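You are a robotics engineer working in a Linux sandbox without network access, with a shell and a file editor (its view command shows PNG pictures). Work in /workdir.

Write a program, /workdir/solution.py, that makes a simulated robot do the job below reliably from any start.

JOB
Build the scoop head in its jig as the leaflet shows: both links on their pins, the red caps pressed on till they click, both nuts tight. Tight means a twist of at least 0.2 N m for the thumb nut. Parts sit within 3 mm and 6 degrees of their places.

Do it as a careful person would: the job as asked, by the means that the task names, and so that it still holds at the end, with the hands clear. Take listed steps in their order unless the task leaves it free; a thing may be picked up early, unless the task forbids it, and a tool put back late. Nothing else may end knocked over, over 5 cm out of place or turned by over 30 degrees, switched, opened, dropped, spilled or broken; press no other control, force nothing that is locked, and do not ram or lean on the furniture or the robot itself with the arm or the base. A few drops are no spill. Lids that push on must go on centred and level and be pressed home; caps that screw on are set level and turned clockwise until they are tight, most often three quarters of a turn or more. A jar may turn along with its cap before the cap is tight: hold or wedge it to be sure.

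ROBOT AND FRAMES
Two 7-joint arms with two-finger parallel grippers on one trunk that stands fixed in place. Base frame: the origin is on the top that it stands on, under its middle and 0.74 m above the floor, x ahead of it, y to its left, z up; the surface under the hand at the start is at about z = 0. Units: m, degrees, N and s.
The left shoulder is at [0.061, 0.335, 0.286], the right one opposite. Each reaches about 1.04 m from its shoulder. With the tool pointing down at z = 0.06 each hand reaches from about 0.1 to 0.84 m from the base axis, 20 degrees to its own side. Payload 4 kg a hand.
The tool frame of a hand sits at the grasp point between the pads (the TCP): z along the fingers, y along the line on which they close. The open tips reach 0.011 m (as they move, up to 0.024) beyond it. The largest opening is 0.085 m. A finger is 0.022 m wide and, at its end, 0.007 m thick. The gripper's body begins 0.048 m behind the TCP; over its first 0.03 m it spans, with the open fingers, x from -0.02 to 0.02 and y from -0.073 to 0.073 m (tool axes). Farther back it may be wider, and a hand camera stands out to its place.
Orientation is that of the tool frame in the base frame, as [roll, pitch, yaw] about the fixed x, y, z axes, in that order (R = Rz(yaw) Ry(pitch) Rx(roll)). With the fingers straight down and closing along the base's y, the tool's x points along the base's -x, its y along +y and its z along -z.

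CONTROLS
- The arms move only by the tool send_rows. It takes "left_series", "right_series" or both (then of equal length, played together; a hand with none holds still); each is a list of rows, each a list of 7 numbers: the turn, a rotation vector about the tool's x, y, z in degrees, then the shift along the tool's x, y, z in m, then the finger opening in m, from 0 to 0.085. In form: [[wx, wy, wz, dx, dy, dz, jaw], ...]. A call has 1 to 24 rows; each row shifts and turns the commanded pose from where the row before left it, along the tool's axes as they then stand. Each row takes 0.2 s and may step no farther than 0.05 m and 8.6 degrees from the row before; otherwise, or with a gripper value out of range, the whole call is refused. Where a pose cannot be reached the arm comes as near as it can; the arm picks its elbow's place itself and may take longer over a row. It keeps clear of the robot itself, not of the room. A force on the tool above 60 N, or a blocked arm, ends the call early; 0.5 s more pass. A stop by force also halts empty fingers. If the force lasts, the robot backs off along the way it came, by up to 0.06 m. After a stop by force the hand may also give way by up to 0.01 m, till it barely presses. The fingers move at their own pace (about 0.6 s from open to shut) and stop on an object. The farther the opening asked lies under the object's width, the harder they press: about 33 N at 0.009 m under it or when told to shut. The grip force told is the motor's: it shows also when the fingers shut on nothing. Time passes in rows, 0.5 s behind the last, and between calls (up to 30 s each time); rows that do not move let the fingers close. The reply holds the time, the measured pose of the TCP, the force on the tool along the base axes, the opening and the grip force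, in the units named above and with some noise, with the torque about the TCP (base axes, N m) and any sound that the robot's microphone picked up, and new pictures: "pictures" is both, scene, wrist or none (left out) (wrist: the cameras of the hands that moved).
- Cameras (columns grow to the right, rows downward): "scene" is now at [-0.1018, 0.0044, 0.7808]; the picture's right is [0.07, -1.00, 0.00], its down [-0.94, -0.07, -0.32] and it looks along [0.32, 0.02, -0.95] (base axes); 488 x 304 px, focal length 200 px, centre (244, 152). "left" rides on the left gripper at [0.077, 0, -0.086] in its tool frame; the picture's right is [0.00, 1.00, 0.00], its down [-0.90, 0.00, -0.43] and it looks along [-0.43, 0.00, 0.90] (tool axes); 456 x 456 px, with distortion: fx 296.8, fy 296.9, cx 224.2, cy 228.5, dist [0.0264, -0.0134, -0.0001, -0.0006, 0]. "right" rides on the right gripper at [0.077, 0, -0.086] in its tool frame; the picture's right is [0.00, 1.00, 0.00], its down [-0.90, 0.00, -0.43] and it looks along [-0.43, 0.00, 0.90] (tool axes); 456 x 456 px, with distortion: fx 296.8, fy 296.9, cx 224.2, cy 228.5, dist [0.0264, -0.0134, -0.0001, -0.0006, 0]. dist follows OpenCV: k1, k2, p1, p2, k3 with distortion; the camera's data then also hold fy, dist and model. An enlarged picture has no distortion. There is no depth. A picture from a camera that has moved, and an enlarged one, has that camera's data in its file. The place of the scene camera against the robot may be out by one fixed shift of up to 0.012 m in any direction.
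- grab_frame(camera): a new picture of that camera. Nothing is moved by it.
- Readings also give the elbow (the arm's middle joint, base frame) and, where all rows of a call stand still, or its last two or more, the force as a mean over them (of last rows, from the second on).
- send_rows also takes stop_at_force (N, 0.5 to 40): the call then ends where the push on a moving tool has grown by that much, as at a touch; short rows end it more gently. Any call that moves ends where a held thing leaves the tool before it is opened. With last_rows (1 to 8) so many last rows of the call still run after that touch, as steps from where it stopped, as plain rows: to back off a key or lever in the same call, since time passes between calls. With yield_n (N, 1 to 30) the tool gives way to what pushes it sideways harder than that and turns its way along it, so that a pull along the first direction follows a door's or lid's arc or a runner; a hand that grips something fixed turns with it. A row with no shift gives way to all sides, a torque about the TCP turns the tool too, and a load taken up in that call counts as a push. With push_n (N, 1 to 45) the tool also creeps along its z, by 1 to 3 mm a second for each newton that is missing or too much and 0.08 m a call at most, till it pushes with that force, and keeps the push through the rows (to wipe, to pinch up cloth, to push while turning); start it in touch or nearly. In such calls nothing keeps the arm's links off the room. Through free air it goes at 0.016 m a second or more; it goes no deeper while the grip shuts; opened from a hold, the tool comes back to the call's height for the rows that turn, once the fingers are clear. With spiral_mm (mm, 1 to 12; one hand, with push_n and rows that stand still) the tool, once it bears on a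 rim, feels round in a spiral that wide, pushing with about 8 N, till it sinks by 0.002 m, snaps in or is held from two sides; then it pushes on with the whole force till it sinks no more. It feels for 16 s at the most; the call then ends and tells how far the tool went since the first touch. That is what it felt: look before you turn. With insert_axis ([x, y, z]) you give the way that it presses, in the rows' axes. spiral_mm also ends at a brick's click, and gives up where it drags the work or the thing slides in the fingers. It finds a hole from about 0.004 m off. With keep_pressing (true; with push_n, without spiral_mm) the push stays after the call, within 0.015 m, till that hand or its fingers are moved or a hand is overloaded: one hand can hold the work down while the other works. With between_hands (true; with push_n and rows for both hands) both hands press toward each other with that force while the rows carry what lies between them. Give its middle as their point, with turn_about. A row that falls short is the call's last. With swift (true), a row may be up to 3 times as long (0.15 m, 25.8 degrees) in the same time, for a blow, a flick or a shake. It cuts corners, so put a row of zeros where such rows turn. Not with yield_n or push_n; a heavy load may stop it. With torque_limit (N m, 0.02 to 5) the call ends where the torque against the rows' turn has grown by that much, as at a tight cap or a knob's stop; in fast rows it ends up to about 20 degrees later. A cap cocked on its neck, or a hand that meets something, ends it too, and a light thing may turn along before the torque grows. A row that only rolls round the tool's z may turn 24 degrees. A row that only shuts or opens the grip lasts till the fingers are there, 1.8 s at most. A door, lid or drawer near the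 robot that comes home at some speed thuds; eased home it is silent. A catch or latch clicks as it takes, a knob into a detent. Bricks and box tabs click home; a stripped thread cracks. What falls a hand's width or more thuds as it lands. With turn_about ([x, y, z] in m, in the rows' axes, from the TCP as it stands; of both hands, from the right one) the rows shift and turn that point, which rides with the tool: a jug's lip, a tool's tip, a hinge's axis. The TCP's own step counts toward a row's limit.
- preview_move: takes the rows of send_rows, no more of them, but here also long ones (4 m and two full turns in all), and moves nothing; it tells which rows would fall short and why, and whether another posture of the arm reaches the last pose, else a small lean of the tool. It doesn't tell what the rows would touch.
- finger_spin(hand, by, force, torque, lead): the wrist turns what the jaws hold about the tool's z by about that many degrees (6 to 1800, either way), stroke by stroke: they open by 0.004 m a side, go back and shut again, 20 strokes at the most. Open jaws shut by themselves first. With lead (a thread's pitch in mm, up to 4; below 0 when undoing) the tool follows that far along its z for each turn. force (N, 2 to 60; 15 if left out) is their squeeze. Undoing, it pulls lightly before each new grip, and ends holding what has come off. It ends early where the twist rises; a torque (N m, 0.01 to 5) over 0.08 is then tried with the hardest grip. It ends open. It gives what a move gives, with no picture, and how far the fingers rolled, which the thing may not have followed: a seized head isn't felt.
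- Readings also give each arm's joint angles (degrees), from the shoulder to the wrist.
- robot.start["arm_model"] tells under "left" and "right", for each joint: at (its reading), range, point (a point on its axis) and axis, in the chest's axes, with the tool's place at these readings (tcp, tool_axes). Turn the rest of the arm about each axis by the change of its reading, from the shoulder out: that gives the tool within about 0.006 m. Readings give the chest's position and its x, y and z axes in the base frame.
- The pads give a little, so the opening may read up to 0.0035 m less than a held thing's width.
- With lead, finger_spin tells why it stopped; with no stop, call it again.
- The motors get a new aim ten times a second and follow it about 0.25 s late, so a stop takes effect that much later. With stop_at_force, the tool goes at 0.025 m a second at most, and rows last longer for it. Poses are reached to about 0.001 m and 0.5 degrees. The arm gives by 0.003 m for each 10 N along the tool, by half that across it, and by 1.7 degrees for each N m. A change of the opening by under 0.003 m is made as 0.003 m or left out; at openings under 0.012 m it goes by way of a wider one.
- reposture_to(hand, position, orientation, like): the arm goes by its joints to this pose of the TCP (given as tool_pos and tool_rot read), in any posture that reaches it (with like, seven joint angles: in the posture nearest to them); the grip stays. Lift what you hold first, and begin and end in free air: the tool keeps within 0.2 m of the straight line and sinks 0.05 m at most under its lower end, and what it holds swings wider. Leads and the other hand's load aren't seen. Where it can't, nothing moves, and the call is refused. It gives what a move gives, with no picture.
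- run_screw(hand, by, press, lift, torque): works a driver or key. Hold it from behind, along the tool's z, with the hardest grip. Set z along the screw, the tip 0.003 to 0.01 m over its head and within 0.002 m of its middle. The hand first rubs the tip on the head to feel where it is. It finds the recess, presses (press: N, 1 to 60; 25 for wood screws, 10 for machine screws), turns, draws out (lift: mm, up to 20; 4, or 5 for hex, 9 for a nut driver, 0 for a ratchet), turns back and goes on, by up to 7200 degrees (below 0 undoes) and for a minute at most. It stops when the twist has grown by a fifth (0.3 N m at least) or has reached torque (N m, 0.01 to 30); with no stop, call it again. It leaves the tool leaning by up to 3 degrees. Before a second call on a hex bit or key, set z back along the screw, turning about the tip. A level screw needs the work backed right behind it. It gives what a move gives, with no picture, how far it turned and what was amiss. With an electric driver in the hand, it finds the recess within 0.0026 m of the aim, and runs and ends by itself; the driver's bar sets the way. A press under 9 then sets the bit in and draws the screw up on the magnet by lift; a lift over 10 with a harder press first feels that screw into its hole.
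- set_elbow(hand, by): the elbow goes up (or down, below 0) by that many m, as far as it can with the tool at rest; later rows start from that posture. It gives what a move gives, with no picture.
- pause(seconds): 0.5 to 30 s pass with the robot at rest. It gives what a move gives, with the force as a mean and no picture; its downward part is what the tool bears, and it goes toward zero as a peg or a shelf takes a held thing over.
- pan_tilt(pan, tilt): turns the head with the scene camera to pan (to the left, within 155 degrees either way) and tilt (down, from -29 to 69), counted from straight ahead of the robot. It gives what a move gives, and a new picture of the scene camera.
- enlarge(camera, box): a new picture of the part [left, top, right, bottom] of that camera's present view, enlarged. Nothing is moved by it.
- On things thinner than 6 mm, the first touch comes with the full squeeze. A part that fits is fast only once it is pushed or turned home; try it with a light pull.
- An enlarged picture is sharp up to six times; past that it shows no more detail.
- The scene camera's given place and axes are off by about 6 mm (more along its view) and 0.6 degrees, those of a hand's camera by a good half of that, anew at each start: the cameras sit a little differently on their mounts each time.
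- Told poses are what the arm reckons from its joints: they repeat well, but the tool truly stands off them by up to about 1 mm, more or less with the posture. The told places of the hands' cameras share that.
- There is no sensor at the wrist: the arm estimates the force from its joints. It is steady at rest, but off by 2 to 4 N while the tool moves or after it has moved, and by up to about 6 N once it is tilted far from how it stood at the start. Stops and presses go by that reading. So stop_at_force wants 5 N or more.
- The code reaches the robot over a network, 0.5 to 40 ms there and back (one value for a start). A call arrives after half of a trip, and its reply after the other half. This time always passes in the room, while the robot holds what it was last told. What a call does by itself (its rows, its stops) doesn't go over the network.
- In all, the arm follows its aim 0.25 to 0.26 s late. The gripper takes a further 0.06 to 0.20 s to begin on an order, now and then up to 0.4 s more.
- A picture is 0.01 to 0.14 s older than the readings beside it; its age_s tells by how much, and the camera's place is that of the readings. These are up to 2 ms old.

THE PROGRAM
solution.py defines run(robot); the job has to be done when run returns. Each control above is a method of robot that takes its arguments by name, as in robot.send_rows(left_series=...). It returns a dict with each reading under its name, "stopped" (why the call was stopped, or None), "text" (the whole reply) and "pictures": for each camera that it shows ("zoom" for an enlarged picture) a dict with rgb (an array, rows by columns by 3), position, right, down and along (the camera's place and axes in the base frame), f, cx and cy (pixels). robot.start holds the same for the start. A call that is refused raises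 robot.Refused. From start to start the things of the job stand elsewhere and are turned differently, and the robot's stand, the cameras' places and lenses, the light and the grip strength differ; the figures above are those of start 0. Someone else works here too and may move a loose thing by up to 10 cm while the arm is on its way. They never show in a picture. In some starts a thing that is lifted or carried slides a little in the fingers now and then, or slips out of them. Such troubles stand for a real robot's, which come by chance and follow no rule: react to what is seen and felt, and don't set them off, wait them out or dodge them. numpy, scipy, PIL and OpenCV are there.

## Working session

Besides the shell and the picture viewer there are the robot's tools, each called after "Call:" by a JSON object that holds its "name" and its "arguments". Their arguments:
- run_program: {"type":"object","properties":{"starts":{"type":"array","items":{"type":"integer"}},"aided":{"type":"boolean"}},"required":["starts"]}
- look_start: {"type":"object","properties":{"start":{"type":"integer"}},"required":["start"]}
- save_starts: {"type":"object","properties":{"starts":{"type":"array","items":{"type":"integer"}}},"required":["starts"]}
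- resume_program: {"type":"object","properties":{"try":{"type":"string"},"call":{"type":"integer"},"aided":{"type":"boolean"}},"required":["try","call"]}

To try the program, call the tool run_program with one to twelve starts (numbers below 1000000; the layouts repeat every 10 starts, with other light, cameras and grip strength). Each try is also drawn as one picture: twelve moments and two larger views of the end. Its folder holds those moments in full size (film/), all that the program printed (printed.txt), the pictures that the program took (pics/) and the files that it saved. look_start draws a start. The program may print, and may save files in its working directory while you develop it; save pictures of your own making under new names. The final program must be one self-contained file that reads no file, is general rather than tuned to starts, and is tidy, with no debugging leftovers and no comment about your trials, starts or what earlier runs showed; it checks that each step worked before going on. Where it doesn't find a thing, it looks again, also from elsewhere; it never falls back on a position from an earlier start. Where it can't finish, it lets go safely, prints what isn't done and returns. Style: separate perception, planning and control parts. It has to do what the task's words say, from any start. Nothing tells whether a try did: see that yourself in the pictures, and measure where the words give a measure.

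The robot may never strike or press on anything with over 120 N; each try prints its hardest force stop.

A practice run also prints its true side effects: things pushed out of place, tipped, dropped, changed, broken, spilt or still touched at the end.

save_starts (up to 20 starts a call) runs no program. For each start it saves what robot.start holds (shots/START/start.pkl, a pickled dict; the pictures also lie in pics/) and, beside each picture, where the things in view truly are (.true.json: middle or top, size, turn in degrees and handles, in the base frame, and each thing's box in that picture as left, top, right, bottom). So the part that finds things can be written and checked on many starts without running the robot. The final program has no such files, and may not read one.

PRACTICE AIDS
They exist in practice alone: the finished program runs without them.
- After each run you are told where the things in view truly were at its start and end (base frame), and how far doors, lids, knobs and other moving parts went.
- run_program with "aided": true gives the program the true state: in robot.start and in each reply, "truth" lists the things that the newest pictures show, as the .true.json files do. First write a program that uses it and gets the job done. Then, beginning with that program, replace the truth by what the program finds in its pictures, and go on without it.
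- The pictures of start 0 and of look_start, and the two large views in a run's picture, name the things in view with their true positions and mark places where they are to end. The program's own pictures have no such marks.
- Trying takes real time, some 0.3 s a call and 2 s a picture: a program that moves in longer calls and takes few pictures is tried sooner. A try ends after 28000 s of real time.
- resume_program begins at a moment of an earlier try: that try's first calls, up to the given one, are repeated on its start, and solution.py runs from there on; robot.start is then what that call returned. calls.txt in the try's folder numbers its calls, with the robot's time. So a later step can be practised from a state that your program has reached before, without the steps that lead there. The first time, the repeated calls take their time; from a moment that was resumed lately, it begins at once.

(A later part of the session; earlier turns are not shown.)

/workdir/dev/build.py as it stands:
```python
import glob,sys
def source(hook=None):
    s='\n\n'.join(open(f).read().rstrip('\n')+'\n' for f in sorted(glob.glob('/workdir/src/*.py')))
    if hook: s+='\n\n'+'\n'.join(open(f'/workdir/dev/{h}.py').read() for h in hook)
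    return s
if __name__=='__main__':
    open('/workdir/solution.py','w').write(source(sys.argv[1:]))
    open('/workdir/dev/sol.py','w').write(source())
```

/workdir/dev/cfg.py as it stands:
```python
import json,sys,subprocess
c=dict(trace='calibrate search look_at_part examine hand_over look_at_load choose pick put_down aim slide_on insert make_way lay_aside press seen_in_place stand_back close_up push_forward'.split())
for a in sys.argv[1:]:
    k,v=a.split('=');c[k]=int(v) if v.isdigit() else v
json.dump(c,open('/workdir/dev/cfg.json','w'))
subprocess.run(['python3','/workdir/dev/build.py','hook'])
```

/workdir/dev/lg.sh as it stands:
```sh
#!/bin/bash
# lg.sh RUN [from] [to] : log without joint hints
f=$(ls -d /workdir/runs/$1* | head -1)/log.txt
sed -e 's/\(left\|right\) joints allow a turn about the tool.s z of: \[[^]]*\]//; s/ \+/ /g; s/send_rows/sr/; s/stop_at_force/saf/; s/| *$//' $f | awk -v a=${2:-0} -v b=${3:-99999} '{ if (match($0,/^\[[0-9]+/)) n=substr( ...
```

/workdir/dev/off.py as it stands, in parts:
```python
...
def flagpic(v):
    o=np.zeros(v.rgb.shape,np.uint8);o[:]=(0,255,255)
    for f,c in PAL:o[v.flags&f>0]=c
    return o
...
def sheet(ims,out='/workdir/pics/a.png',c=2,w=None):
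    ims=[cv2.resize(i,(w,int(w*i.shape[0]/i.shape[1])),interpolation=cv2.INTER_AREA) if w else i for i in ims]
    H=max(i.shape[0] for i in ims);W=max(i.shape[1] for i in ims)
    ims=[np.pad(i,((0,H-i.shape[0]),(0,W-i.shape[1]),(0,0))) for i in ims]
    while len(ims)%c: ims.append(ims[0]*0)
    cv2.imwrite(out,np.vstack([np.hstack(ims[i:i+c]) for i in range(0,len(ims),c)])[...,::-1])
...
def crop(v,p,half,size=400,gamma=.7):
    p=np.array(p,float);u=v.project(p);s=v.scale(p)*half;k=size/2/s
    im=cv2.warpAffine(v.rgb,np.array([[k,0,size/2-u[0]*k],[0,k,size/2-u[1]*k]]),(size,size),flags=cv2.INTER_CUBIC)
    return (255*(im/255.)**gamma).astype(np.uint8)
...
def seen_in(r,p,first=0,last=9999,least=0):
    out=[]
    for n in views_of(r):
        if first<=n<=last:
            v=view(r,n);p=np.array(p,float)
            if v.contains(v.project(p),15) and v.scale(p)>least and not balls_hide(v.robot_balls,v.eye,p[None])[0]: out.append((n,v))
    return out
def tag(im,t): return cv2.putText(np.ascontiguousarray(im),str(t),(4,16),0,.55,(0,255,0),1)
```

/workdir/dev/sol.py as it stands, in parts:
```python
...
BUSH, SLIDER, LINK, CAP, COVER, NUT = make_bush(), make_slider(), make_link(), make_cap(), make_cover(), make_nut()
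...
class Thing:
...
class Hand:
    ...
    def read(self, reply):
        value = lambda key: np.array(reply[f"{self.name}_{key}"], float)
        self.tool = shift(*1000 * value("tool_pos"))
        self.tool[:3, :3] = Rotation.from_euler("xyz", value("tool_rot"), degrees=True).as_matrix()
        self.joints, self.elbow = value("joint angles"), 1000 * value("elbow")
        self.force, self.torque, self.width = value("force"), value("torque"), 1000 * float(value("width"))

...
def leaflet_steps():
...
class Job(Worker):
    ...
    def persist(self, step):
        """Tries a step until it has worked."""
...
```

```bash
cd /workdir; grep -n 'STEP\|!!\|close_up\|push_forw\|fit slider\|seen_in_place ->' runs/032_start69/log.txt | cut -c1-170 | awk 'NR<70'; grep -A14 "close_up" runs/032_start69/log.txt | cut -c1-200
```

```text
1:[241 379s t=0] === STEP left link
3:[241 379s t=0] close_up
8:[245 385s t=302] push_forward left
82:[293 478s t=358]     fit slider [292, 293] (227.3,118.3,52.5 yaw -89.8 lean 0.1) d [ 0.35 -0.23  0.01 -0.    0.    0.11] sup 0.87
83:[293 478s t=358]     fit slider [292, 293] (227.5,122.6,52.5 yaw -89.6 lean 0.1) d [-0.97 -0.02 -0.01  0.    0.    0.28] sup 0.58
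84:[293 478s t=358]     fit slider [292, 293] (227.6,124.7,52.5 yaw -89.5 lean 0.1) d [-0.04  0.16 -0.02  0.    0.    0.41] sup 0.59
85:[293 478s t=358]     fit slider [292, 293] (227.8,127.6,52.5 yaw -89.4 lean 0.1) d [ 0.03  0.28 -0.02  0.    0.    0.51] sup 0.59
86:[293 478s t=358]     fit slider [292, 293] (227.7,130.0,52.4 yaw -89.4 lean 0.1) d [ 0.6   0.27 -0.03  0.    0.    0.52] sup 0.77
102:[304 498s t=370]     fit slider [304] (227.1,118.2,52.4 yaw -89.8 lean 0.1) d [ 0.27 -0.29  0.01  0.    0.    0.12] sup 0.96
103:[304 498s t=370]     fit slider [304] (227.1,122.0,52.4 yaw -89.8 lean 0.1) d [-0.53 -0.32  0.01  0.   -0.    0.1 ] sup 0.64
104:[304 498s t=370]     fit slider [304] (227.1,124.9,52.4 yaw -89.8 lean 0.1) d [-0.43 -0.32  0.01  0.    0.    0.09] sup 0.64
105:[304 498s t=370]     fit slider [304] (227.1,127.9,52.4 yaw -89.8 lean 0.1) d [-0.45 -0.3   0.01  0.    0.    0.11] sup 0.61
106:[304 498s t=370]     fit slider [304] (227.1,130.9,52.4 yaw -89.8 lean 0.1) d [-0.39 -0.28  0.01  0.    0.    0.13] sup 0.52
108:[304 498s t=370]   seen_in_place -> True 3.3s
109:[304 498s t=370] === STEP right link
185:[351 600s t=438]     fit slider [350, 351] (226.9,118.6,52.1 yaw -89.9 lean 0.1) d [ 0.64 -0.18  0.04 -0.    0.   -0.03] sup 0.93
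186:[351 600s t=438]     fit slider [350, 351] (226.6,122.5,52.1 yaw -90.1 lean 0.1) d [-0.31 -0.38  0.03  0.    0.   -0.2 ] sup 0.71
187:[351 600s t=438]     fit slider [350, 351] (226.7,124.2,52.1 yaw -90.1 lean 0.1) d [ 1.07 -0.38  0.03  0.    0.   -0.2 ] sup 0.66
188:[351 600s t=438]     fit slider [350, 351] (226.8,126.6,52.1 yaw -90.0 lean 0.1) d [ 1.59 -0.28  0.03  0.    0.   -0.12] sup 0.65
189:[351 600s t=438]     fit slider [350, 351] (226.9,130.5,52.1 yaw -89.9 lean 0.1) d [ 0.68 -0.17  0.03  0.    0.   -0.01] sup 0.65
205:[362 621s t=450]     fit slider [362] (227.1,119.3,52.2 yaw -89.8 lean 0.1) d [-0.26  0.24  0.02 -0.   -0.    0.14] sup 0.9
206:[362 621s t=450]     fit slider [362] (227.1,119.3,52.2 yaw -89.8 lean 0.1) d [ 2.72  0.24  0.02 -0.    0.    0.14] sup 0.9
207:[362 621s t=450]     fit slider [362] (227.0,124.5,52.2 yaw -89.9 lean 0.1) d [ 0.48  0.18  0.01 -0.    0.    0.07] sup 0.6
208:[362 621s t=450]     fit slider [362] (227.0,127.8,52.2 yaw -89.9 lean 0.1) d [ 0.21  0.14  0.01 -0.   -0.    0.04] sup 0.63
209:[362 622s t=450]     fit slider [362] (227.0,131.2,52.2 yaw -89.9 lean 0.1) d [-0.24  0.13  0.   -0.    0.    0.07] sup 0.52
211:[362 622s t=450]   seen_in_place -> True 3.9s
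212:[362 622s t=450] === STEP left cap
246:[380 659s t=474]     fit slider [379, 380] (227.7,119.2,52.6 yaw -89.6 lean 0.1) d [-0.09 -0.02  0.01 -0.    0.01  0.31] sup 0.86
247:[380 659s t=474]     fit slider [379, 380] (227.5,122.9,52.6 yaw -89.7 lean 0.1) d [-0.75 -0.17  0.01  0.    0.    0.2 ] sup 0.67
248:[380 659s t=474]     fit slider [379, 380] (227.5,124.4,52.6 yaw -89.7 lean 0.1) d [ 0.78 -0.18  0.01  0.    0.    0.2 ] sup 0.67
249:[380 659s t=474]     fit slider [379, 380] (227.6,127.7,52.6 yaw -89.6 lean 0.1) d [ 0.44 -0.03  0.01  0.    0.    0.29] sup 0.6
250:[380 659s t=474]     fit slider [379, 380] (227.5,127.7,52.6 yaw -89.7 lean 0.1) d [ 3.45 -0.13  0.    0.    0.    0.2 ] sup 0.62
265:[390 681s t=484]     fit slider [390] (227.6,120.0,52.5 yaw -89.7 lean 0.1) d [-0.83  0.03  0.01 -0.    0.    0.2 ] sup 0.83
266:[390 681s t=484]     fit slider [390] (227.6,120.0,52.5 yaw -89.7 lean 0.1) d [ 2.13  0.03  0.01 -0.    0.    0.2 ] sup 0.85
267:[390 681s t=484]     fit slider [390] (227.6,124.5,52.5 yaw -89.7 lean 0.1) d [ 0.68  0.05  0.   -0.    0.    0.21] sup 0.75
268:[390 681s t=484]     fit slider [390] (227.6,127.5,52.5 yaw -89.7 lean 0.1) d [ 0.62  0.05  0.01 -0.    0.    0.21] sup 0.66
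269:[390 681s t=484]     fit slider [390] (227.6,130.2,52.5 yaw -89.7 lean 0.1) d [ 0.97  0.03  0.01 -0.    0.    0.2 ] sup 0.62
271:[390 681s t=484]   seen_in_place -> True 3.2s
[241 379s t=0] close_up
[242 381s t=298]   . send_rows l 1  [226.7 177.7 135.7] [-179.9    0.1   90.1] w 36.7 F [-0.6 -0.3 -0.6] | left joints allow a turn about the tool's z of: [360.0, -50.0]
[243 382s t=299]   . send_rows l 4  [227.2 177.6  96.9] [-179.8    0.1   90.1] w 36.7 F [ 0.6 -1.1  0.1] | left joints allow a turn about the tool's z of: [360.0, -150.0]
[244 384s t=301]   . send_rows l 4 {'stop_at_force': 8} [227.2 177.6  78.2] [-179.8    0.1   90.1] w 36.7 F [-0.4  0.2  0.4] | left joints allow a turn about the tool's z of: [360.0, -90.0]
[245 385s t=302]   . send_rows l 1  [226.8 177.8  78.1] [-179.5    0.1   90.1] w 26.0 F [-0.4 -0.7  0.4] | left joints allow a turn about the tool's z of: [360.0, -90.0]
[245 385s t=302] push_forward left
[246 386s t=302]   . send_rows l 1  [226.9 177.7  80.2] [-179.5    0.1   90.1] w 26.0 F [-0.3 -0.3 -0.3] | left joints allow a turn about the tool's z of: [360.0, -90.0]
[247 391s t=305]   . send_rows l 10 {'stop_at_force': 11} [227.  170.4  79.7] [-179.4   -0.3   90.2] w 26.0 F [ 0.3  1.2 -0.4] | left joints allow a turn about the tool's z of: [360.0, -150.0] stopped
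[248 393s t=306]   . send_rows l 1  [227.1 170.7  80.5] [-179.5    0.2   90.1] w 32.8 F [ 0.5 -0.4 -0.5] | left joints allow a turn about the tool's z of: [360.0, -150.0]
[249 394s t=307]   . send_rows l 4  [227.2 171.1  96.6] [-179.5    0.2   90.2] w 32.8 F [ 0.2 -0.4 -0.8] | left joints allow a turn about the tool's z of: [360.0, -150.0]
[250 396s t=308]   . send_rows l 2  [227.1 171.  135.1] [-179.5    0.3   90.2] w 32.8 F [ 0.3 -0.6 -1.1] | left joints allow a turn about the tool's z of: [360.0, -50.0]
[250 396s t=308] search link
[250 396s t=308] choose  (-12.1,24.3,61.0 yaw 20.5 lean 0.0)
[250 397s t=308]   choose -> left link at (176.0,-298.1,16.1 yaw 93.7 lean 0.1) grasp (175.2,-284.8,44.1 yaw 93.7 lean 165.0) open 23.4 merit 5 direct False onward False rest 0 goal (216.3,-107.4,0.0 
[250 397s t=308] calibrate left
```

```bash
cd /workdir; grep -n 'STEP\|!!' runs/031_start66/log.txt | cut -c1-140 | head -12; ls runs/031_start66/st | grep 'job\|held_' | head -12; W=200 dev/lg.sh 031_start66 160 205 | cut -c1-200
```

```text
3:[16 18s t=0] === STEP left jaw
70:[63 124s t=72] === STEP right jaw
146:[114 237s t=142] === STEP front bush
195:[143 284s t=173] === STEP back bush
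282:[200 405s t=245] === STEP slider
382:[279 554s t=334]   !! Trouble the slider slipped out
383:[279 554s t=334] === STEP slider
446:[339 698s t=427]   !! Trouble the slider slipped out
447:[339 698s t=427] === STEP slider
655:[520 1088s t=648]   !! Trouble the slider did not go on
680:[536 1125s t=675] === STEP slider
804:[639 1298s t=779]   !! Trouble the slider did not go on
0016_job_left_jaw.pkl
0045_held_left_jaw.pkl
0051_fit_held_left_jaw.pkl
0063_job_right_jaw.pkl
0094_held_right_jaw.pkl
0098_fit_held_right_jaw.pkl
0114_job_front_bush.pkl
0128_held_front_bush.pkl
0132_fit_held_bush.pkl
0143_job_back_bush.pkl
0156_held_back_bush.pkl
0164_fit_held_bush.pkl
[160 327s t=199] . sr l 1 [349.4 331.5 260. ] [180. 0. -89.8] w 17.7 F [-1.7 0.3 0.1] 
[160 327s t=199] make_way -> True 17.4s
[161 332s t=201] . sr r 10 [ 230. -121.2 140.7] [179.8 0.2 -45.1] w 11.2 F [ 1.2 -1.2 -0.1] 
[162 334s t=202] . pause r {'seconds': 0.5} [ 230.2 -121.2 140.7] [179.8 0.1 -45. ] w 11.2 F [ 1.2 -1.4 -0.3] 
[163 336s t=202] look_at_load right
[164 337s t=202] fit_held bush [164] (227.4,-117.4,109.8 yaw -45.1 lean 4.7) d [-5.15 0.73 -1.69 -0.02 4.58 0. ] sup 0.82
[164 337s t=202] fit jig [163, 164] (319.9,-210.5,-0.2 yaw -45.1 lean 0.0) d [ 1.1 0.78 -0.73 -0.01 -0.06 -0.16] sup 0.92
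[165 340s t=204] . sr r 2 [ 232.8 -123.8 143.3] [180. -4.6 -45. ] w 11.2 F [-1.4 -1. -0.8] 
[166 342s t=205] . sr r 2 [ 232.7 -123.8 131. ] [179.9 -4.6 -45.4] w 11.2 F [-0.9 -1. 1.9] 
[167 343s t=205] . sr r 1 [ 232.8 -123.9 130.9] [179.9 -4.6 -44.9] w 11.2 F [-0.6 -1.1 1.8] 
[167 343s t=205] slide_on right back bush (232.6,-123.9,82.9 yaw -45.1 lean 175.4)
[168 345s t=207] . sr r 18 {'saf': 8} [ 232.8 -123.2 123.2] [179.9 -4.6 -44.9] w 11.2 F [-1.2 -1.5 2.6] | stopped in row 5 (right hand): the force on the tool changed by as much as was asked; the comm
[169 347s t=208] . sr r 2 {'push_n': 6} [ 233.4 -123.1 123.4] [179.8 -4.5 -44.9] w 11.2 F [-2.8 -2.1 5.1] 
[170 348s t=209] . sr r 2 {'push_n': 6} [ 233.4 -123.2 123.4] [180. -4.5 -44.9] w 11.2 F [-1.2 -0.5 4.5] 
[171 350s t=210] . sr r 2 {'push_n': 6} [ 233.2 -123.3 123.4] [-179.8 -4.6 -44.9] w 11.2 F [ 1. -0.9 6.9] 
[172 351s t=211] . sr r 2 {'push_n': 6} [ 233.7 -124. 123.5] [-180. -4.4 -44.9] w 11.2 F [-2. 0.1 4.4] 
[173 353s t=212] . sr r 2 {'push_n': 6} [ 232.5 -123.3 123.5] [-180. -4.6 -44.9] w 11.2 F [ 0.7 -2.5 4.3] 
[174 355s t=212] . sr r 2 {'push_n': 6} [ 233.3 -122.7 123.6] [179.8 -4.5 -44.9] w 11.2 F [-2.5 -1.8 4.2] 
[175 358s t=213] . sr r 2 {'push_n': 6} [ 234.5 -123.3 123.4] [-180. -4.3 -44.8] w 11.2 F [-4.2 0.9 6.4] 
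[176 360s t=214] . sr r 2 {'push_n': 6} [ 234.7 -124.4 123.5] [-179.7 -4.4 -44.9] w 11.2 F [-0.3 2.4 5.3] 
[177 362s t=215] . sr r 2 {'push_n': 6} [ 233.2 -124.9 123.6] [-179.8 -4.6 -45. ] w 11.2 F [ 2.4 -0.6 6.6] 
[178 363s t=216] . sr r 2 {'push_n': 6} [ 231.7 -123.7 123.5] [-180. -4.7 -44.9] w 11.2 F [ 2.6 -3.1 7.5] 
[179 365s t=217] . sr r 2 {'push_n': 6} [ 231.4 -122.9 123.4] [179.6 -4.6 -44.9] w 11.2 F [-1.1 -4.4 7.6] 
[180 366s t=218] . sr r 2 {'push_n': 6} [ 234.2 -121.8 123.3] [179.8 -4.4 -44.9] w 11.2 F [-3.1 -2.1 3.9] 
[181 368s t=219] . sr r 2 {'push_n': 6} [ 236.1 -122.5 123.3] [-180. -4.3 -44.8] w 11.2 F [-3.7 1.1 6.1] 
[182 370s t=220] . sr r 2 {'push_n': 6} [ 235.3 -126.9 121.5] [179.9 -4.6 -44.9] w 11.2 F [-0.1 -0.1 0.8] 
[183 376s t=223] . sr r 14 {'saf': 12} [ 235.8 -127.9 79.5] [179.8 -4.6 -44.9] w 11.2 F [ 2.6 -3.4 2.9] 
[184 377s t=224] . sr r 1 [ 236. -127.5 79.2] [179.8 -4.6 -44.9] w 18.3 F [ 0.6 -1.4 1.6] 
[185 379s t=226] . sr r 5 [ 236.5 -127.5 95.8] [179.9 -4.6 -44.9] w 18.3 F [ 0.4 0. -0.4] 
[186 380s t=227] . sr r 3 [ 236.4 -127.5 137.4] [179.9 -4.6 -44.9] w 18.3 F [ 0.9 -0.8 -0.6] 
[186 380s t=227] seen_in_place right back bush
[187 381s t=228] . sr r 2 [202.9 -97.4 143.2] [179.8 -4.8 -44.9] w 18.3 F [ 1.4 -2.2 1.6] 
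[188 382s t=229] . pause r {'seconds': 0.5} [203. -97.6 143.4] [179.8 -4.6 -44.9] w 18.3 F [ 1.5 -2.2 1.5] 
[189 383s t=229] fit jig [189] (319.8,-210.5,-0.3 yaw -45.1 lean 0.0) d [-0.04 -0.06 -0.13 -0. -0.01 0.01] sup 0.98
[189 383s t=229] fit left jaw [189] (329.9,-200.4,21.0 yaw -43.9 lean 0.1) d [0. 0. 0. 0. 0. 0.] sup 0.0
[189 383s t=229] fit right jaw [189] (309.8,-220.4,21.0 yaw -46.5 lean 0.0) d [0. 0. 0. 0. 0. 0.] sup 0.0
[189 383s t=229] fit bush [189] (231.1,-121.4,51.7 yaw -45.1 lean 0.1) d [-0.68 0.02 0.13 0.01 -0.01 -0. ] sup 0.47
[190 384s t=231] . sr r 7 [ 194.4 -127.9 143.5] [179.8 -4.6 5.4] w 18.3 F [0. 0.2 0. ] 
[191 386s t=232] . pause r {'seconds': 0.5} [ 194.3 -127.6 143.6] [179.8 -4.6 5.3] w 18.3 F [0.2 0.3 0.3] 
[192 386s t=232] fit jig [192] (319.3,-210.2,-0.3 yaw -45.1 lean 0.1) d [-0.61 -0.15 0.09 -0. -0. 0.01] sup 0.91
[192 386s t=232] fit left jaw [192] (329.2,-200.2,21.1 yaw -44.7 lean 0.1) d [-0.02 -0.11 -0. 0. -0. -0.85] sup 0.92
[192 386s t=232] fit right jaw [192] (309.1,-220.2,21.1 yaw -47.9 lean 0.0) d [ 0.04 -0.18 0.06 0.01 0. -1.33] sup 0.6
[192 387s t=232] fit bush [192] (230.4,-121.6,51.6 yaw -45.1 lean 0.1) d [-0.45 -0.39 -0.02 -0.01 -0.05 -0. ] sup 0.4
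[193 390s t=235] . sr r 13 [231.9 -83.8 143.9] [-180. -4.8 -95. ] w 18.3 F [-1.3 -1.4 -0.1] 
[194 392s t=236] . pause r {'seconds': 0.5} [232. -83.9 143.9] [179.9 -4.7 -95.2] w 18.3 F [-0.5 -1. 0.1] 
[195 394s t=236] fit jig [195] (320.0,-210.6,-0.5 yaw -45.1 lean 0.1) d [ 0.84 0.18 -0.22 -0. -0. -0. ] sup 0.91
[195 394s t=236] fit left jaw [195] (330.1,-200.5,21.0 yaw -43.6 lean 0.1) d [ 0.04 0.15 0.06 -0.01 0. 1.09] sup 0.86
[195 394s t=236] fit right jaw [195] (309.8,-220.7,20.9 yaw -47.4 lean 0.0) d [ 0.01 -0.04 0. 0. 0. 0.46] sup 0.93
[195 394s t=236] fit bush [195] (232.0,-121.3,51.5 yaw -45.1 lean 0.1) d [-0.36 0.67 0.09 -0.02 0. -0. ] sup 0.42
[195 394s t=236] seen_in_place -> False 14.4s
[196 397s t=238] . sr r 7 [ 235.8 -127.8 137.6] [179.8 -4.5 -44.8] w 18.3 F [-0.4 0.2 0.1] 
[196 397s t=238] press right back bush 
[197 398s t=239] . sr r 1 [ 235.7 -128. 137.6] [179.8 -4.5 -44.8] w 8.7 F [0. 0.3 0.1] 
[198 402s t=243] . sr r 16 {'saf': 12} [ 236.2 -128.4 94.6] [179.8 -4.5 -44.9] w 8.7 F [-0.9 -0.5 2.7] | stopped in row 16 (right hand): the force on the tool changed by as much as was asked; the comm
[198 402s t=243] press -> -0.23121704417924605 4.7s
[199 403s t=244] . sr r 2 [ 236.3 -128.8 103.1] [179.9 -4.5 -44.8] w 8.7 F [-0.2 -0.4 -0.6] 
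[200 405s t=245] . sr r 2 [ 236. -128.7 136.8] [179.9 -4.5 -44.8] w 8.7 F [ 0.7 -0.4 -0.8] 
[200 405s t=245] === STEP slider
[200 405s t=245] search jig
[200 405s t=245] search slider
[200 405s t=245] choose (-49.0,0.0,52.0 yaw 0.0 lean 0.0)
[200 405s t=245] choose -> left slider at (91.7,-149.3,1.0 yaw -92.9 lean 0.1) grasp (94.2,-99.4,27.0 yaw -92.9 lean 179.9) open 38.2 merit 36 direct True onward False rest 0 goal (285.4,-175.9,51.5 y
[200 405s t=245] calibrate left
[200 405s t=245] look_at_part left 
[200 405s t=245] make_way right 
[201 408s t=248] . sr r 9 [ 392.6 -359.1 239.4] [179.8 -2.3 -97.2] w 8.7 F [0.2 0.2 0.7] 
[202 411s t=251] . sr r 9 [ 260.6 -675. 341.1] [-180. -0.1 -149.9] w 8.7 F [ 0.8 0.1 -0.5] 
[203 416s t=256] . reposture_to r [ 260.2 -675. 341.1] [ 179.7 -0.1 -149.9] w 8.7 F [ 0.6 -1.7 -1. ] 
[203 416s t=256] make_way -> True 10.8s
[204 420s t=260] . sr l 14 [ 86.9 -80.3 260.2] [ 179.9 0. -176.2] w 17.7 F [0.4 0.4 1.5] 
[205 423s t=262] . sr l 8 [ 86.7 -79.6 259.6] [-180. -0.1 -114.4] w 17.7 F [ 2. -0.2 1.9] 
```

```bash
cd /workdir; cat > dev/x1.py <<'E'
for h in job.rig.hands: h.read(robot.start); h.opening=h.width
hand.held=None
pose=hand.tool.copy(); pose[2,3]=79.5
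job.holds={'back bush':(hand,pose)}
job.scene.fitted['back bush']=Thing(BUSH,step.seat(job.scene.fitted))
_N[0]=186
for st in leaflet_steps()[3:5]: job.persist(st)
E
python3 dev/cfg.py resume=/workdir/runs/031_start66/st/0156_held_back_bush.pkl exec=/workdir/dev/x1.py
```

```text
(no output)
```

Call:
{"name": "resume_program", "arguments": {"try": "031_start66", "call": 186}}

```text
start 66: the program ran to its end; ended at 255 s after 23 calls; force stops 0; side effects: none; picture: runs/033_start66/film.png
truly, at the start (base frame, m): scoop jaw middle [0.193, -0.293, 0.029], turned -15.0 degrees; link middle [0.09, 0.097, 0.019], turned -42.0 degrees; scoop jaw middle [0.337, -0.377, 0.029], turned 138.0 degrees; bush middle [0.439, -0.309, 0.01], turned -180.0 degrees; link middle [0.52, -0.532, 0.019], turned -75.0 degrees; slider middle [0.096, -0.098, 0.009], turned -3.0 degrees; cover plate middle [0.481, -0.352, 0.004], turned -41.0 degrees; thumb nut middle [0.174, 0.031, 0.009], turned -98.0 degrees; pin cap middle [0.665, -0.251, 0.007], turned -30.0 degrees; thumb nut middle [0.503, -0.342, 0.017], turned 32.0 degrees; scoop leaflet middle [0.553, -0.012, 0.133], turned -34.0 degrees; parts board middle [0.575, -0.517, 0.009], turned -75.0 degrees
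truly, at the end (base frame, m): scoop jaw middle [0.332, -0.258, 0.051], turned 44.0 degrees; bush middle [0.267, -0.157, 0.062], turned 155.0 degrees; link middle [0.09, 0.097, 0.019], turned -42.0 degrees; scoop jaw middle [0.366, -0.223, 0.051], turned 45.0 degrees; bush middle [0.238, -0.13, 0.062], turned 135.0 degrees; link middle [0.52, -0.532, 0.019], turned -75.0 degrees; slider middle [0.096, -0.098, 0.009], turned -3.0 degrees; cover plate middle [0.481, -0.352, 0.004], turned -41.0 degrees; pin cap middle [0.155, -0.043, 0.007], turned -61.0 degrees; thumb nut middle [0.174, 0.031, 0.009], turned -98.0 degrees; pin cap middle [0.665, -0.251, 0.007], turned -30.0 degrees; insulating tape middle [0.267, 0.401, 0.01], turned -45.0 degrees; parts board middle [0.128, 0.139, 0.009], turned -42.0 degrees; scoop leaflet middle [0.553, -0.012, 0.133], turned -34.0 degrees
back bush: the back bush is not in its place
^^^^^^^^
  File "solution.py", line 2677, in fetch
    self.search(shape)
    ~~~~~~~~~~~^^^^^^^
  File "solution.py", line 2985, in g
    try: r=f(s,*a,**k)
           ~^^^^^^^^^^
  File "solution.py", line 2507, in search
    self.survey(self.rig.overview(), shape)
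                ~~~~~~~~~~~~~~~~~^^
  File "solution.py", line 2279, in overview
    height, width = self.robot.start["pictures"]["scene"]["rgb"].shape[:2]
                    ~~~~~~~~~~~~~~~~~~~~~~~~~~~~^^^^^^^^^
KeyError: 'scene'

calls 209 real 328 sim 254.9
```

```bash
cd /workdir; sed -i "s/^_N\[0\]=186/_N[0]=186; robot.start.setdefault('pictures',{})['scene']={'rgb':np.zeros((304,488,3))}/" dev/x1.py; cat dev/x1.py
```

```text
for h in job.rig.hands: h.read(robot.start); h.opening=h.width
hand.held=None
pose=hand.tool.copy(); pose[2,3]=79.5
job.holds={'back bush':(hand,pose)}
job.scene.fitted['back bush']=Thing(BUSH,step.seat(job.scene.fitted))
_N[0]=186; robot.start.setdefault('pictures',{})['scene']={'rgb':np.zeros((304,488,3))}
for st in leaflet_steps()[3:5]: job.persist(st)
```

Call:
{"name": "resume_program", "arguments": {"try": "031_start66", "call": 186}}

```text
start 66: the program ran to its end; ended at 740 s after 315 calls; force stops 0; side effects: none; picture: runs/034_start66/film.png
truly, at the start (base frame, m): scoop jaw middle [0.193, -0.293, 0.029], turned -15.0 degrees; link middle [0.09, 0.097, 0.019], turned -42.0 degrees; scoop jaw middle [0.337, -0.377, 0.029], turned 138.0 degrees; bush middle [0.439, -0.309, 0.01], turned -180.0 degrees; link middle [0.52, -0.532, 0.019], turned -75.0 degrees; slider middle [0.096, -0.098, 0.009], turned -3.0 degrees; cover plate middle [0.481, -0.352, 0.004], turned -41.0 degrees; thumb nut middle [0.174, 0.031, 0.009], turned -98.0 degrees; pin cap middle [0.665, -0.251, 0.007], turned -30.0 degrees; thumb nut middle [0.503, -0.342, 0.017], turned 32.0 degrees; scoop leaflet middle [0.553, -0.012, 0.133], turned -34.0 degrees; parts board middle [0.575, -0.517, 0.009], turned -75.0 degrees
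truly, at the end (base frame, m): scoop jaw middle [0.332, -0.258, 0.051], turned 44.0 degrees; bush middle [0.267, -0.157, 0.062], turned 155.0 degrees; link middle [0.09, 0.097, 0.019], turned -42.0 degrees; scoop jaw middle [0.366, -0.223, 0.051], turned 45.0 degrees; bush middle [0.238, -0.13, 0.062], turned 135.0 degrees; link middle [0.52, -0.532, 0.019], turned -75.0 degrees; slider middle [0.096, -0.098, 0.009], turned -3.0 degrees; cover plate middle [0.481, -0.352, 0.004], turned -41.0 degrees; pin cap middle [0.155, -0.043, 0.007], turned -61.0 degrees; thumb nut middle [0.174, 0.031, 0.009], turned -98.0 degrees; parts board middle [0.128, 0.139, 0.009], turned -42.0 degrees; parts board middle [0.575, -0.517, 0.009], turned -75.0 degrees
back bush: the back bush is not in its place
    ~~~^^^^^^^^
  File "solution.py", line 2858, in do
    hand, plan = self.fetch(step.shape, self.landing(step))
                 ~~~~~~~~~~^^^^^^^^^^^^^^^^^^^^^^^^^^^^^^^^
  File "solution.py", line 2677, in fetch
    self.search(shape)
    ~~~~~~~~~~~^^^^^^^
  File "solution.py", line 2985, in g
    try: r=f(s,*a,**k)
           ~^^^^^^^^^^
  File "solution.py", line 2512, in search
    raise GiveUp(f"the {shape.name} is nowhere to be seen")
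<run_path>.GiveUp: the bush is nowhere to be seen

calls 501 real 595 sim 740.1
```

```bash
cd /workdir; W=230 dev/lg.sh 034_start66 186 300 | grep -v '\] \. ' | cut -c1-230 | head -70
```

```text
[186 1s t=0] === STEP back bush
[186 1s t=0] search jig
[186 1s t=0] seen_in_place right back bush
[189 4s t=229] fit jig [189] (319.6,-210.2,0.1 yaw -45.1 lean 0.0) d [ 0.65 0.79 -0.44 0. -0.01 -0.14] sup 0.92
[189 4s t=229] fit left jaw [189] (329.6,-200.1,21.5 yaw -43.9 lean 0.0) d [0. 0. 0. 0. 0. 0.] sup 0.0
[189 4s t=229] fit right jaw [189] (309.5,-220.1,21.4 yaw -46.5 lean 0.0) d [0. 0. 0. 0. 0. 0.] sup 0.0
[189 4s t=229] fit bush [189] (230.5,-120.8,52.1 yaw -45.1 lean 0.0) d [-1.18 -0.06 -0.01 -0.03 -0.02 -0. ] sup 0.54
[192 9s t=232] fit jig [192] (319.3,-210.4,-0.0 yaw -45.1 lean 0.0) d [-0.01 -0.35 -0.12 -0. -0.01 -0.01] sup 0.88
[192 9s t=232] fit left jaw [192] (329.3,-200.4,21.3 yaw -44.5 lean 0.0) d [-0.02 -0.11 -0. 0. -0. -0.68] sup 0.88
[192 9s t=232] fit right jaw [192] (309.2,-220.5,21.4 yaw -47.9 lean 0.0) d [ 0.06 -0.22 0.08 0.01 0.01 -1.4 ] sup 0.72
[192 9s t=232] fit bush [192] (229.9,-121.9,52.0 yaw -45.1 lean 0.0) d [-0.81 -0.82 0.06 0.01 -0.06 0. ] sup 0.28
[195 13s t=236] fit jig [195] (319.9,-210.6,-0.3 yaw -45.1 lean 0.0) d [ 0.59 0.32 -0.21 -0. -0. 0.01] sup 0.94
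[195 13s t=236] fit left jaw [195] (330.0,-200.5,21.2 yaw -43.5 lean 0.0) d [ 0.05 0.12 0.06 -0.01 0. 0.99] sup 0.88
[195 13s t=236] fit right jaw [195] (309.8,-220.7,21.2 yaw -47.1 lean 0.0) d [ 0. -0.02 -0. 0. 0. 0.8 ] sup 1.0
[195 13s t=236] fit bush [195] (231.9,-121.6,51.8 yaw -45.1 lean 0.0) d [-0.18 0.5 0.05 -0.02 -0.01 0. ] sup 0.43
[195 13s t=236] seen_in_place -> False 12.3s
[196 15s t=238] press right back bush 
[198 20s t=243] press -> -0.36465101329243055 4.7s
[200 22s t=245] seen_in_place right back bush
[203 25s t=247] fit jig [203] (319.5,-210.3,-0.4 yaw -45.1 lean 0.0) d [-0.51 -0.16 -0.16 -0. -0.01 0.02] sup 0.97
[203 25s t=247] fit left jaw [203] (329.6,-200.3,21.0 yaw -43.5 lean 0.0) d [0. 0. 0. 0. 0. 0.] sup 0.0
[203 25s t=247] fit right jaw [203] (309.3,-220.5,21.0 yaw -47.1 lean 0.0) d [0. 0. 0. 0. 0. 0.] sup 0.0
[203 25s t=247] fit bush [203] (230.3,-121.0,51.6 yaw -45.1 lean 0.0) d [-1.2 -0.07 0. 0.02 -0.01 -0. ] sup 0.4
[206 28s t=250] fit jig [206] (319.4,-210.4,-0.3 yaw -45.1 lean 0.0) d [-0.01 -0.13 0.12 -0.01 -0. -0.03] sup 0.88
[206 28s t=250] fit left jaw [206] (329.4,-200.4,21.1 yaw -44.3 lean 0.0) d [-0.02 -0.11 0. 0. -0. -0.77] sup 1.0
[206 28s t=250] fit right jaw [206] (309.2,-220.7,21.2 yaw -47.7 lean 0.0) d [ 0.12 -0.1 0.1 0.01 0.01 -0.54] sup 0.88
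[206 28s t=250] fit bush [206] (230.3,-121.8,51.8 yaw -45.1 lean 0.0) d [-0.67 -0.56 0.12 0.03 -0.03 -0. ] sup 0.4
[209 34s t=255] fit jig [209] (319.9,-210.5,-0.4 yaw -45.1 lean 0.0) d [ 0.47 0.31 -0.1 -0. 0. 0.04] sup 0.94
[209 34s t=255] fit left jaw [209] (330.1,-200.5,21.1 yaw -43.6 lean 0.1) d [ 0.1 0.1 0.08 -0.01 0.01 0.7 ] sup 0.89
[209 34s t=255] fit right jaw [209] (309.8,-220.8,21.1 yaw -47.6 lean 0.0) d [-0.01 0.03 -0. -0. -0. 0.03] sup 1.0
[209 34s t=255] fit bush [209] (231.4,-121.4,51.5 yaw -45.1 lean 0.1) d [-0.65 0.25 -0.13 -0.01 -0.03 -0. ] sup 0.39
[209 34s t=255] seen_in_place -> False 11.8s
[209 34s t=255] !! Trouble the back bush is not in its place
[209 34s t=255] === STEP back bush
[209 34s t=255] search jig
[209 34s t=255] search bush
[225 41s t=255] update 0.4 s board 572,-518,-0; cap 665,-252,-1; bush 232,-122,52; board 131,140,-2; slider 96,-97,0; cap 156,-42,-1; link 92,98,15; nut 176,32,0; nut 499,-342,8; link 516,-523,15; cover 485,-343,0
[225 42s t=255] suspects 225 0.1 s []
[225 42s t=255] calibrate right
[225 42s t=255] examine right 
[229 61s t=277] update 0.1 s board 572,-518,-0; cap 665,-252,-1; bush 232,-122,52; board 131,140,-2; link 92,98,15; nut 176,32,0; nut 499,-342,8; link 516,-523,15; cover 485,-343,0; slider 96,-98,1; cap 155,-42,-2
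[230 62s t=277] fit_fallen bush [230] (231.0,-118.7,51.4 yaw -44.8 lean 12.4) d [ -0.67 3.33 -9.71 6.27 11.08 -44.81] sup 0.38
[230 62s t=277] !! Trouble the bush is not where it seemed to be
[230 63s t=277] make_way left 
[231 65s t=279] make_way -> True 1.8s
[240 103s t=312] update 0.0 s board 572,-518,-0; cap 665,-252,-1; board 131,140,-2; link 92,98,15; nut 176,32,0; nut 499,-342,8; link 516,-523,15; cover 485,-343,0; slider 96,-98,1; cap 155,-42,-2
[240 103s t=312] suspects 240 0.0 s []
[248 120s t=326] update 0.1 s board 572,-518,-0; cap 665,-252,-1; link 92,98,15; nut 176,32,0; nut 499,-342,8; cover 485,-343,0; cap 155,-42,-2; board 126,142,1; slider 99,-98,-1; link 496,-515,15; link 44,96,15
[248 120s t=326] suspects 248 0.0 s []
[253 131s t=336] update 0.1 s board 572,-518,-0; link 92,98,15; nut 176,32,0; nut 499,-342,8; cover 485,-343,0; board 126,142,1; link 496,-515,15; link 44,96,15; slider 95,-98,-0; cap 156,-43,-0; cap 664,-251,-0; link 531,-558,15
[253 131s t=336] suspects 253 0.0 s []
[253 132s t=336] make_way right 
[255 139s t=343] make_way -> True 7.1s
[262 160s t=359] update 0.1 s board 572,-518,-0; link 92,98,15; nut 176,32,0; nut 499,-342,8; cover 485,-343,0; board 126,142,1; link 496,-515,15; link 44,96,15; slider 95,-98,-0; cap 156,-43,-0; cap 664,-251,-0; link 531,-558,15;
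[262 160s t=359] suspects 262 0.0 s []
[262 160s t=359] calibrate left
[262 160s t=359] examine left 
[265 164s t=362] update 0.1 s board 572,-518,-0; link 92,98,15; nut 176,32,0; nut 499,-342,8; cover 485,-343,0; link 496,-515,15; link 44,96,15; slider 95,-98,-0; cap 156,-43,-0; cap 664,-251,-0; link 531,-558,15; board 128,138,0
[266 165s t=362] fit_fallen bush [266] (259.0,390.0,7.8 yaw 179.5 lean 8.2) d [ -3.71 -0.22 -9.92 10.62 7.24 179.35] sup 0.34
[266 165s t=362] !! Trouble the bush is not where it seemed to be
[266 166s t=362] make_way right 
[267 168s t=365] make_way -> True 2.6s
[273 180s t=374] update 0.0 s board 572,-518,-0; link 92,98,15; nut 176,32,0; nut 499,-342,8; cover 485,-343,0; link 496,-515,15; link 44,96,15; slider 95,-98,-0; cap 156,-43,-0; cap 664,-251,-0; link 531,-558,15; board 128,138,0
[273 180s t=374] suspects 273 0.0 s []
[277 188s t=382] update 0.0 s board 572,-518,-0; link 92,98,15; nut 176,32,0; nut 499,-342,8; cover 485,-343,0; link 496,-515,15; link 44,96,15; slider 95,-98,-0; cap 156,-43,-0; link 531,-558,15; board 128,138,0; cap 664,-250,-1
[277 188s t=382] suspects 277 0.0 s []
[280 195s t=387] update 0.0 s board 572,-518,-0; link 92,98,15; nut 176,32,0; nut 499,-342,8; cover 485,-343,0; link 496,-515,15; link 44,96,15; slider 95,-98,-0; cap 156,-43,-0; link 531,-558,15; board 128,138,0; cap 664,-250,-1
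[280 195s t=387] suspects 280 0.0 s []
[284 208s t=396] update 0.1 s board 572,-518,-0; nut 499,-342,8; link 496,-515,15; link 44,96,15; slider 95,-98,-0; link 531,-558,15; cap 664,-250,-1; board 128,140,-1; nut 174,32,0; cap 154,-43,-1; link 91,97,15; cover 477,-342,0
[284 208s t=396] suspects 284 0.0 s []
```

```bash
cd /workdir/dev; cat > _t.py <<'E'
from off import *
p=(238,-130,62)
ims=[]
for n,v in seen_in('034_start66',p,186,600):
    ims+=[tag(crop(v,p,40,250),n)]
    fv=copy.copy(v); fv.rgb=flagpic(v); ims+=[crop(fv,p,40,250,1)]
print(len(ims)//2)
sheet(ims[:36],c=6)
E
python3 _t.py
```

```text
20
```

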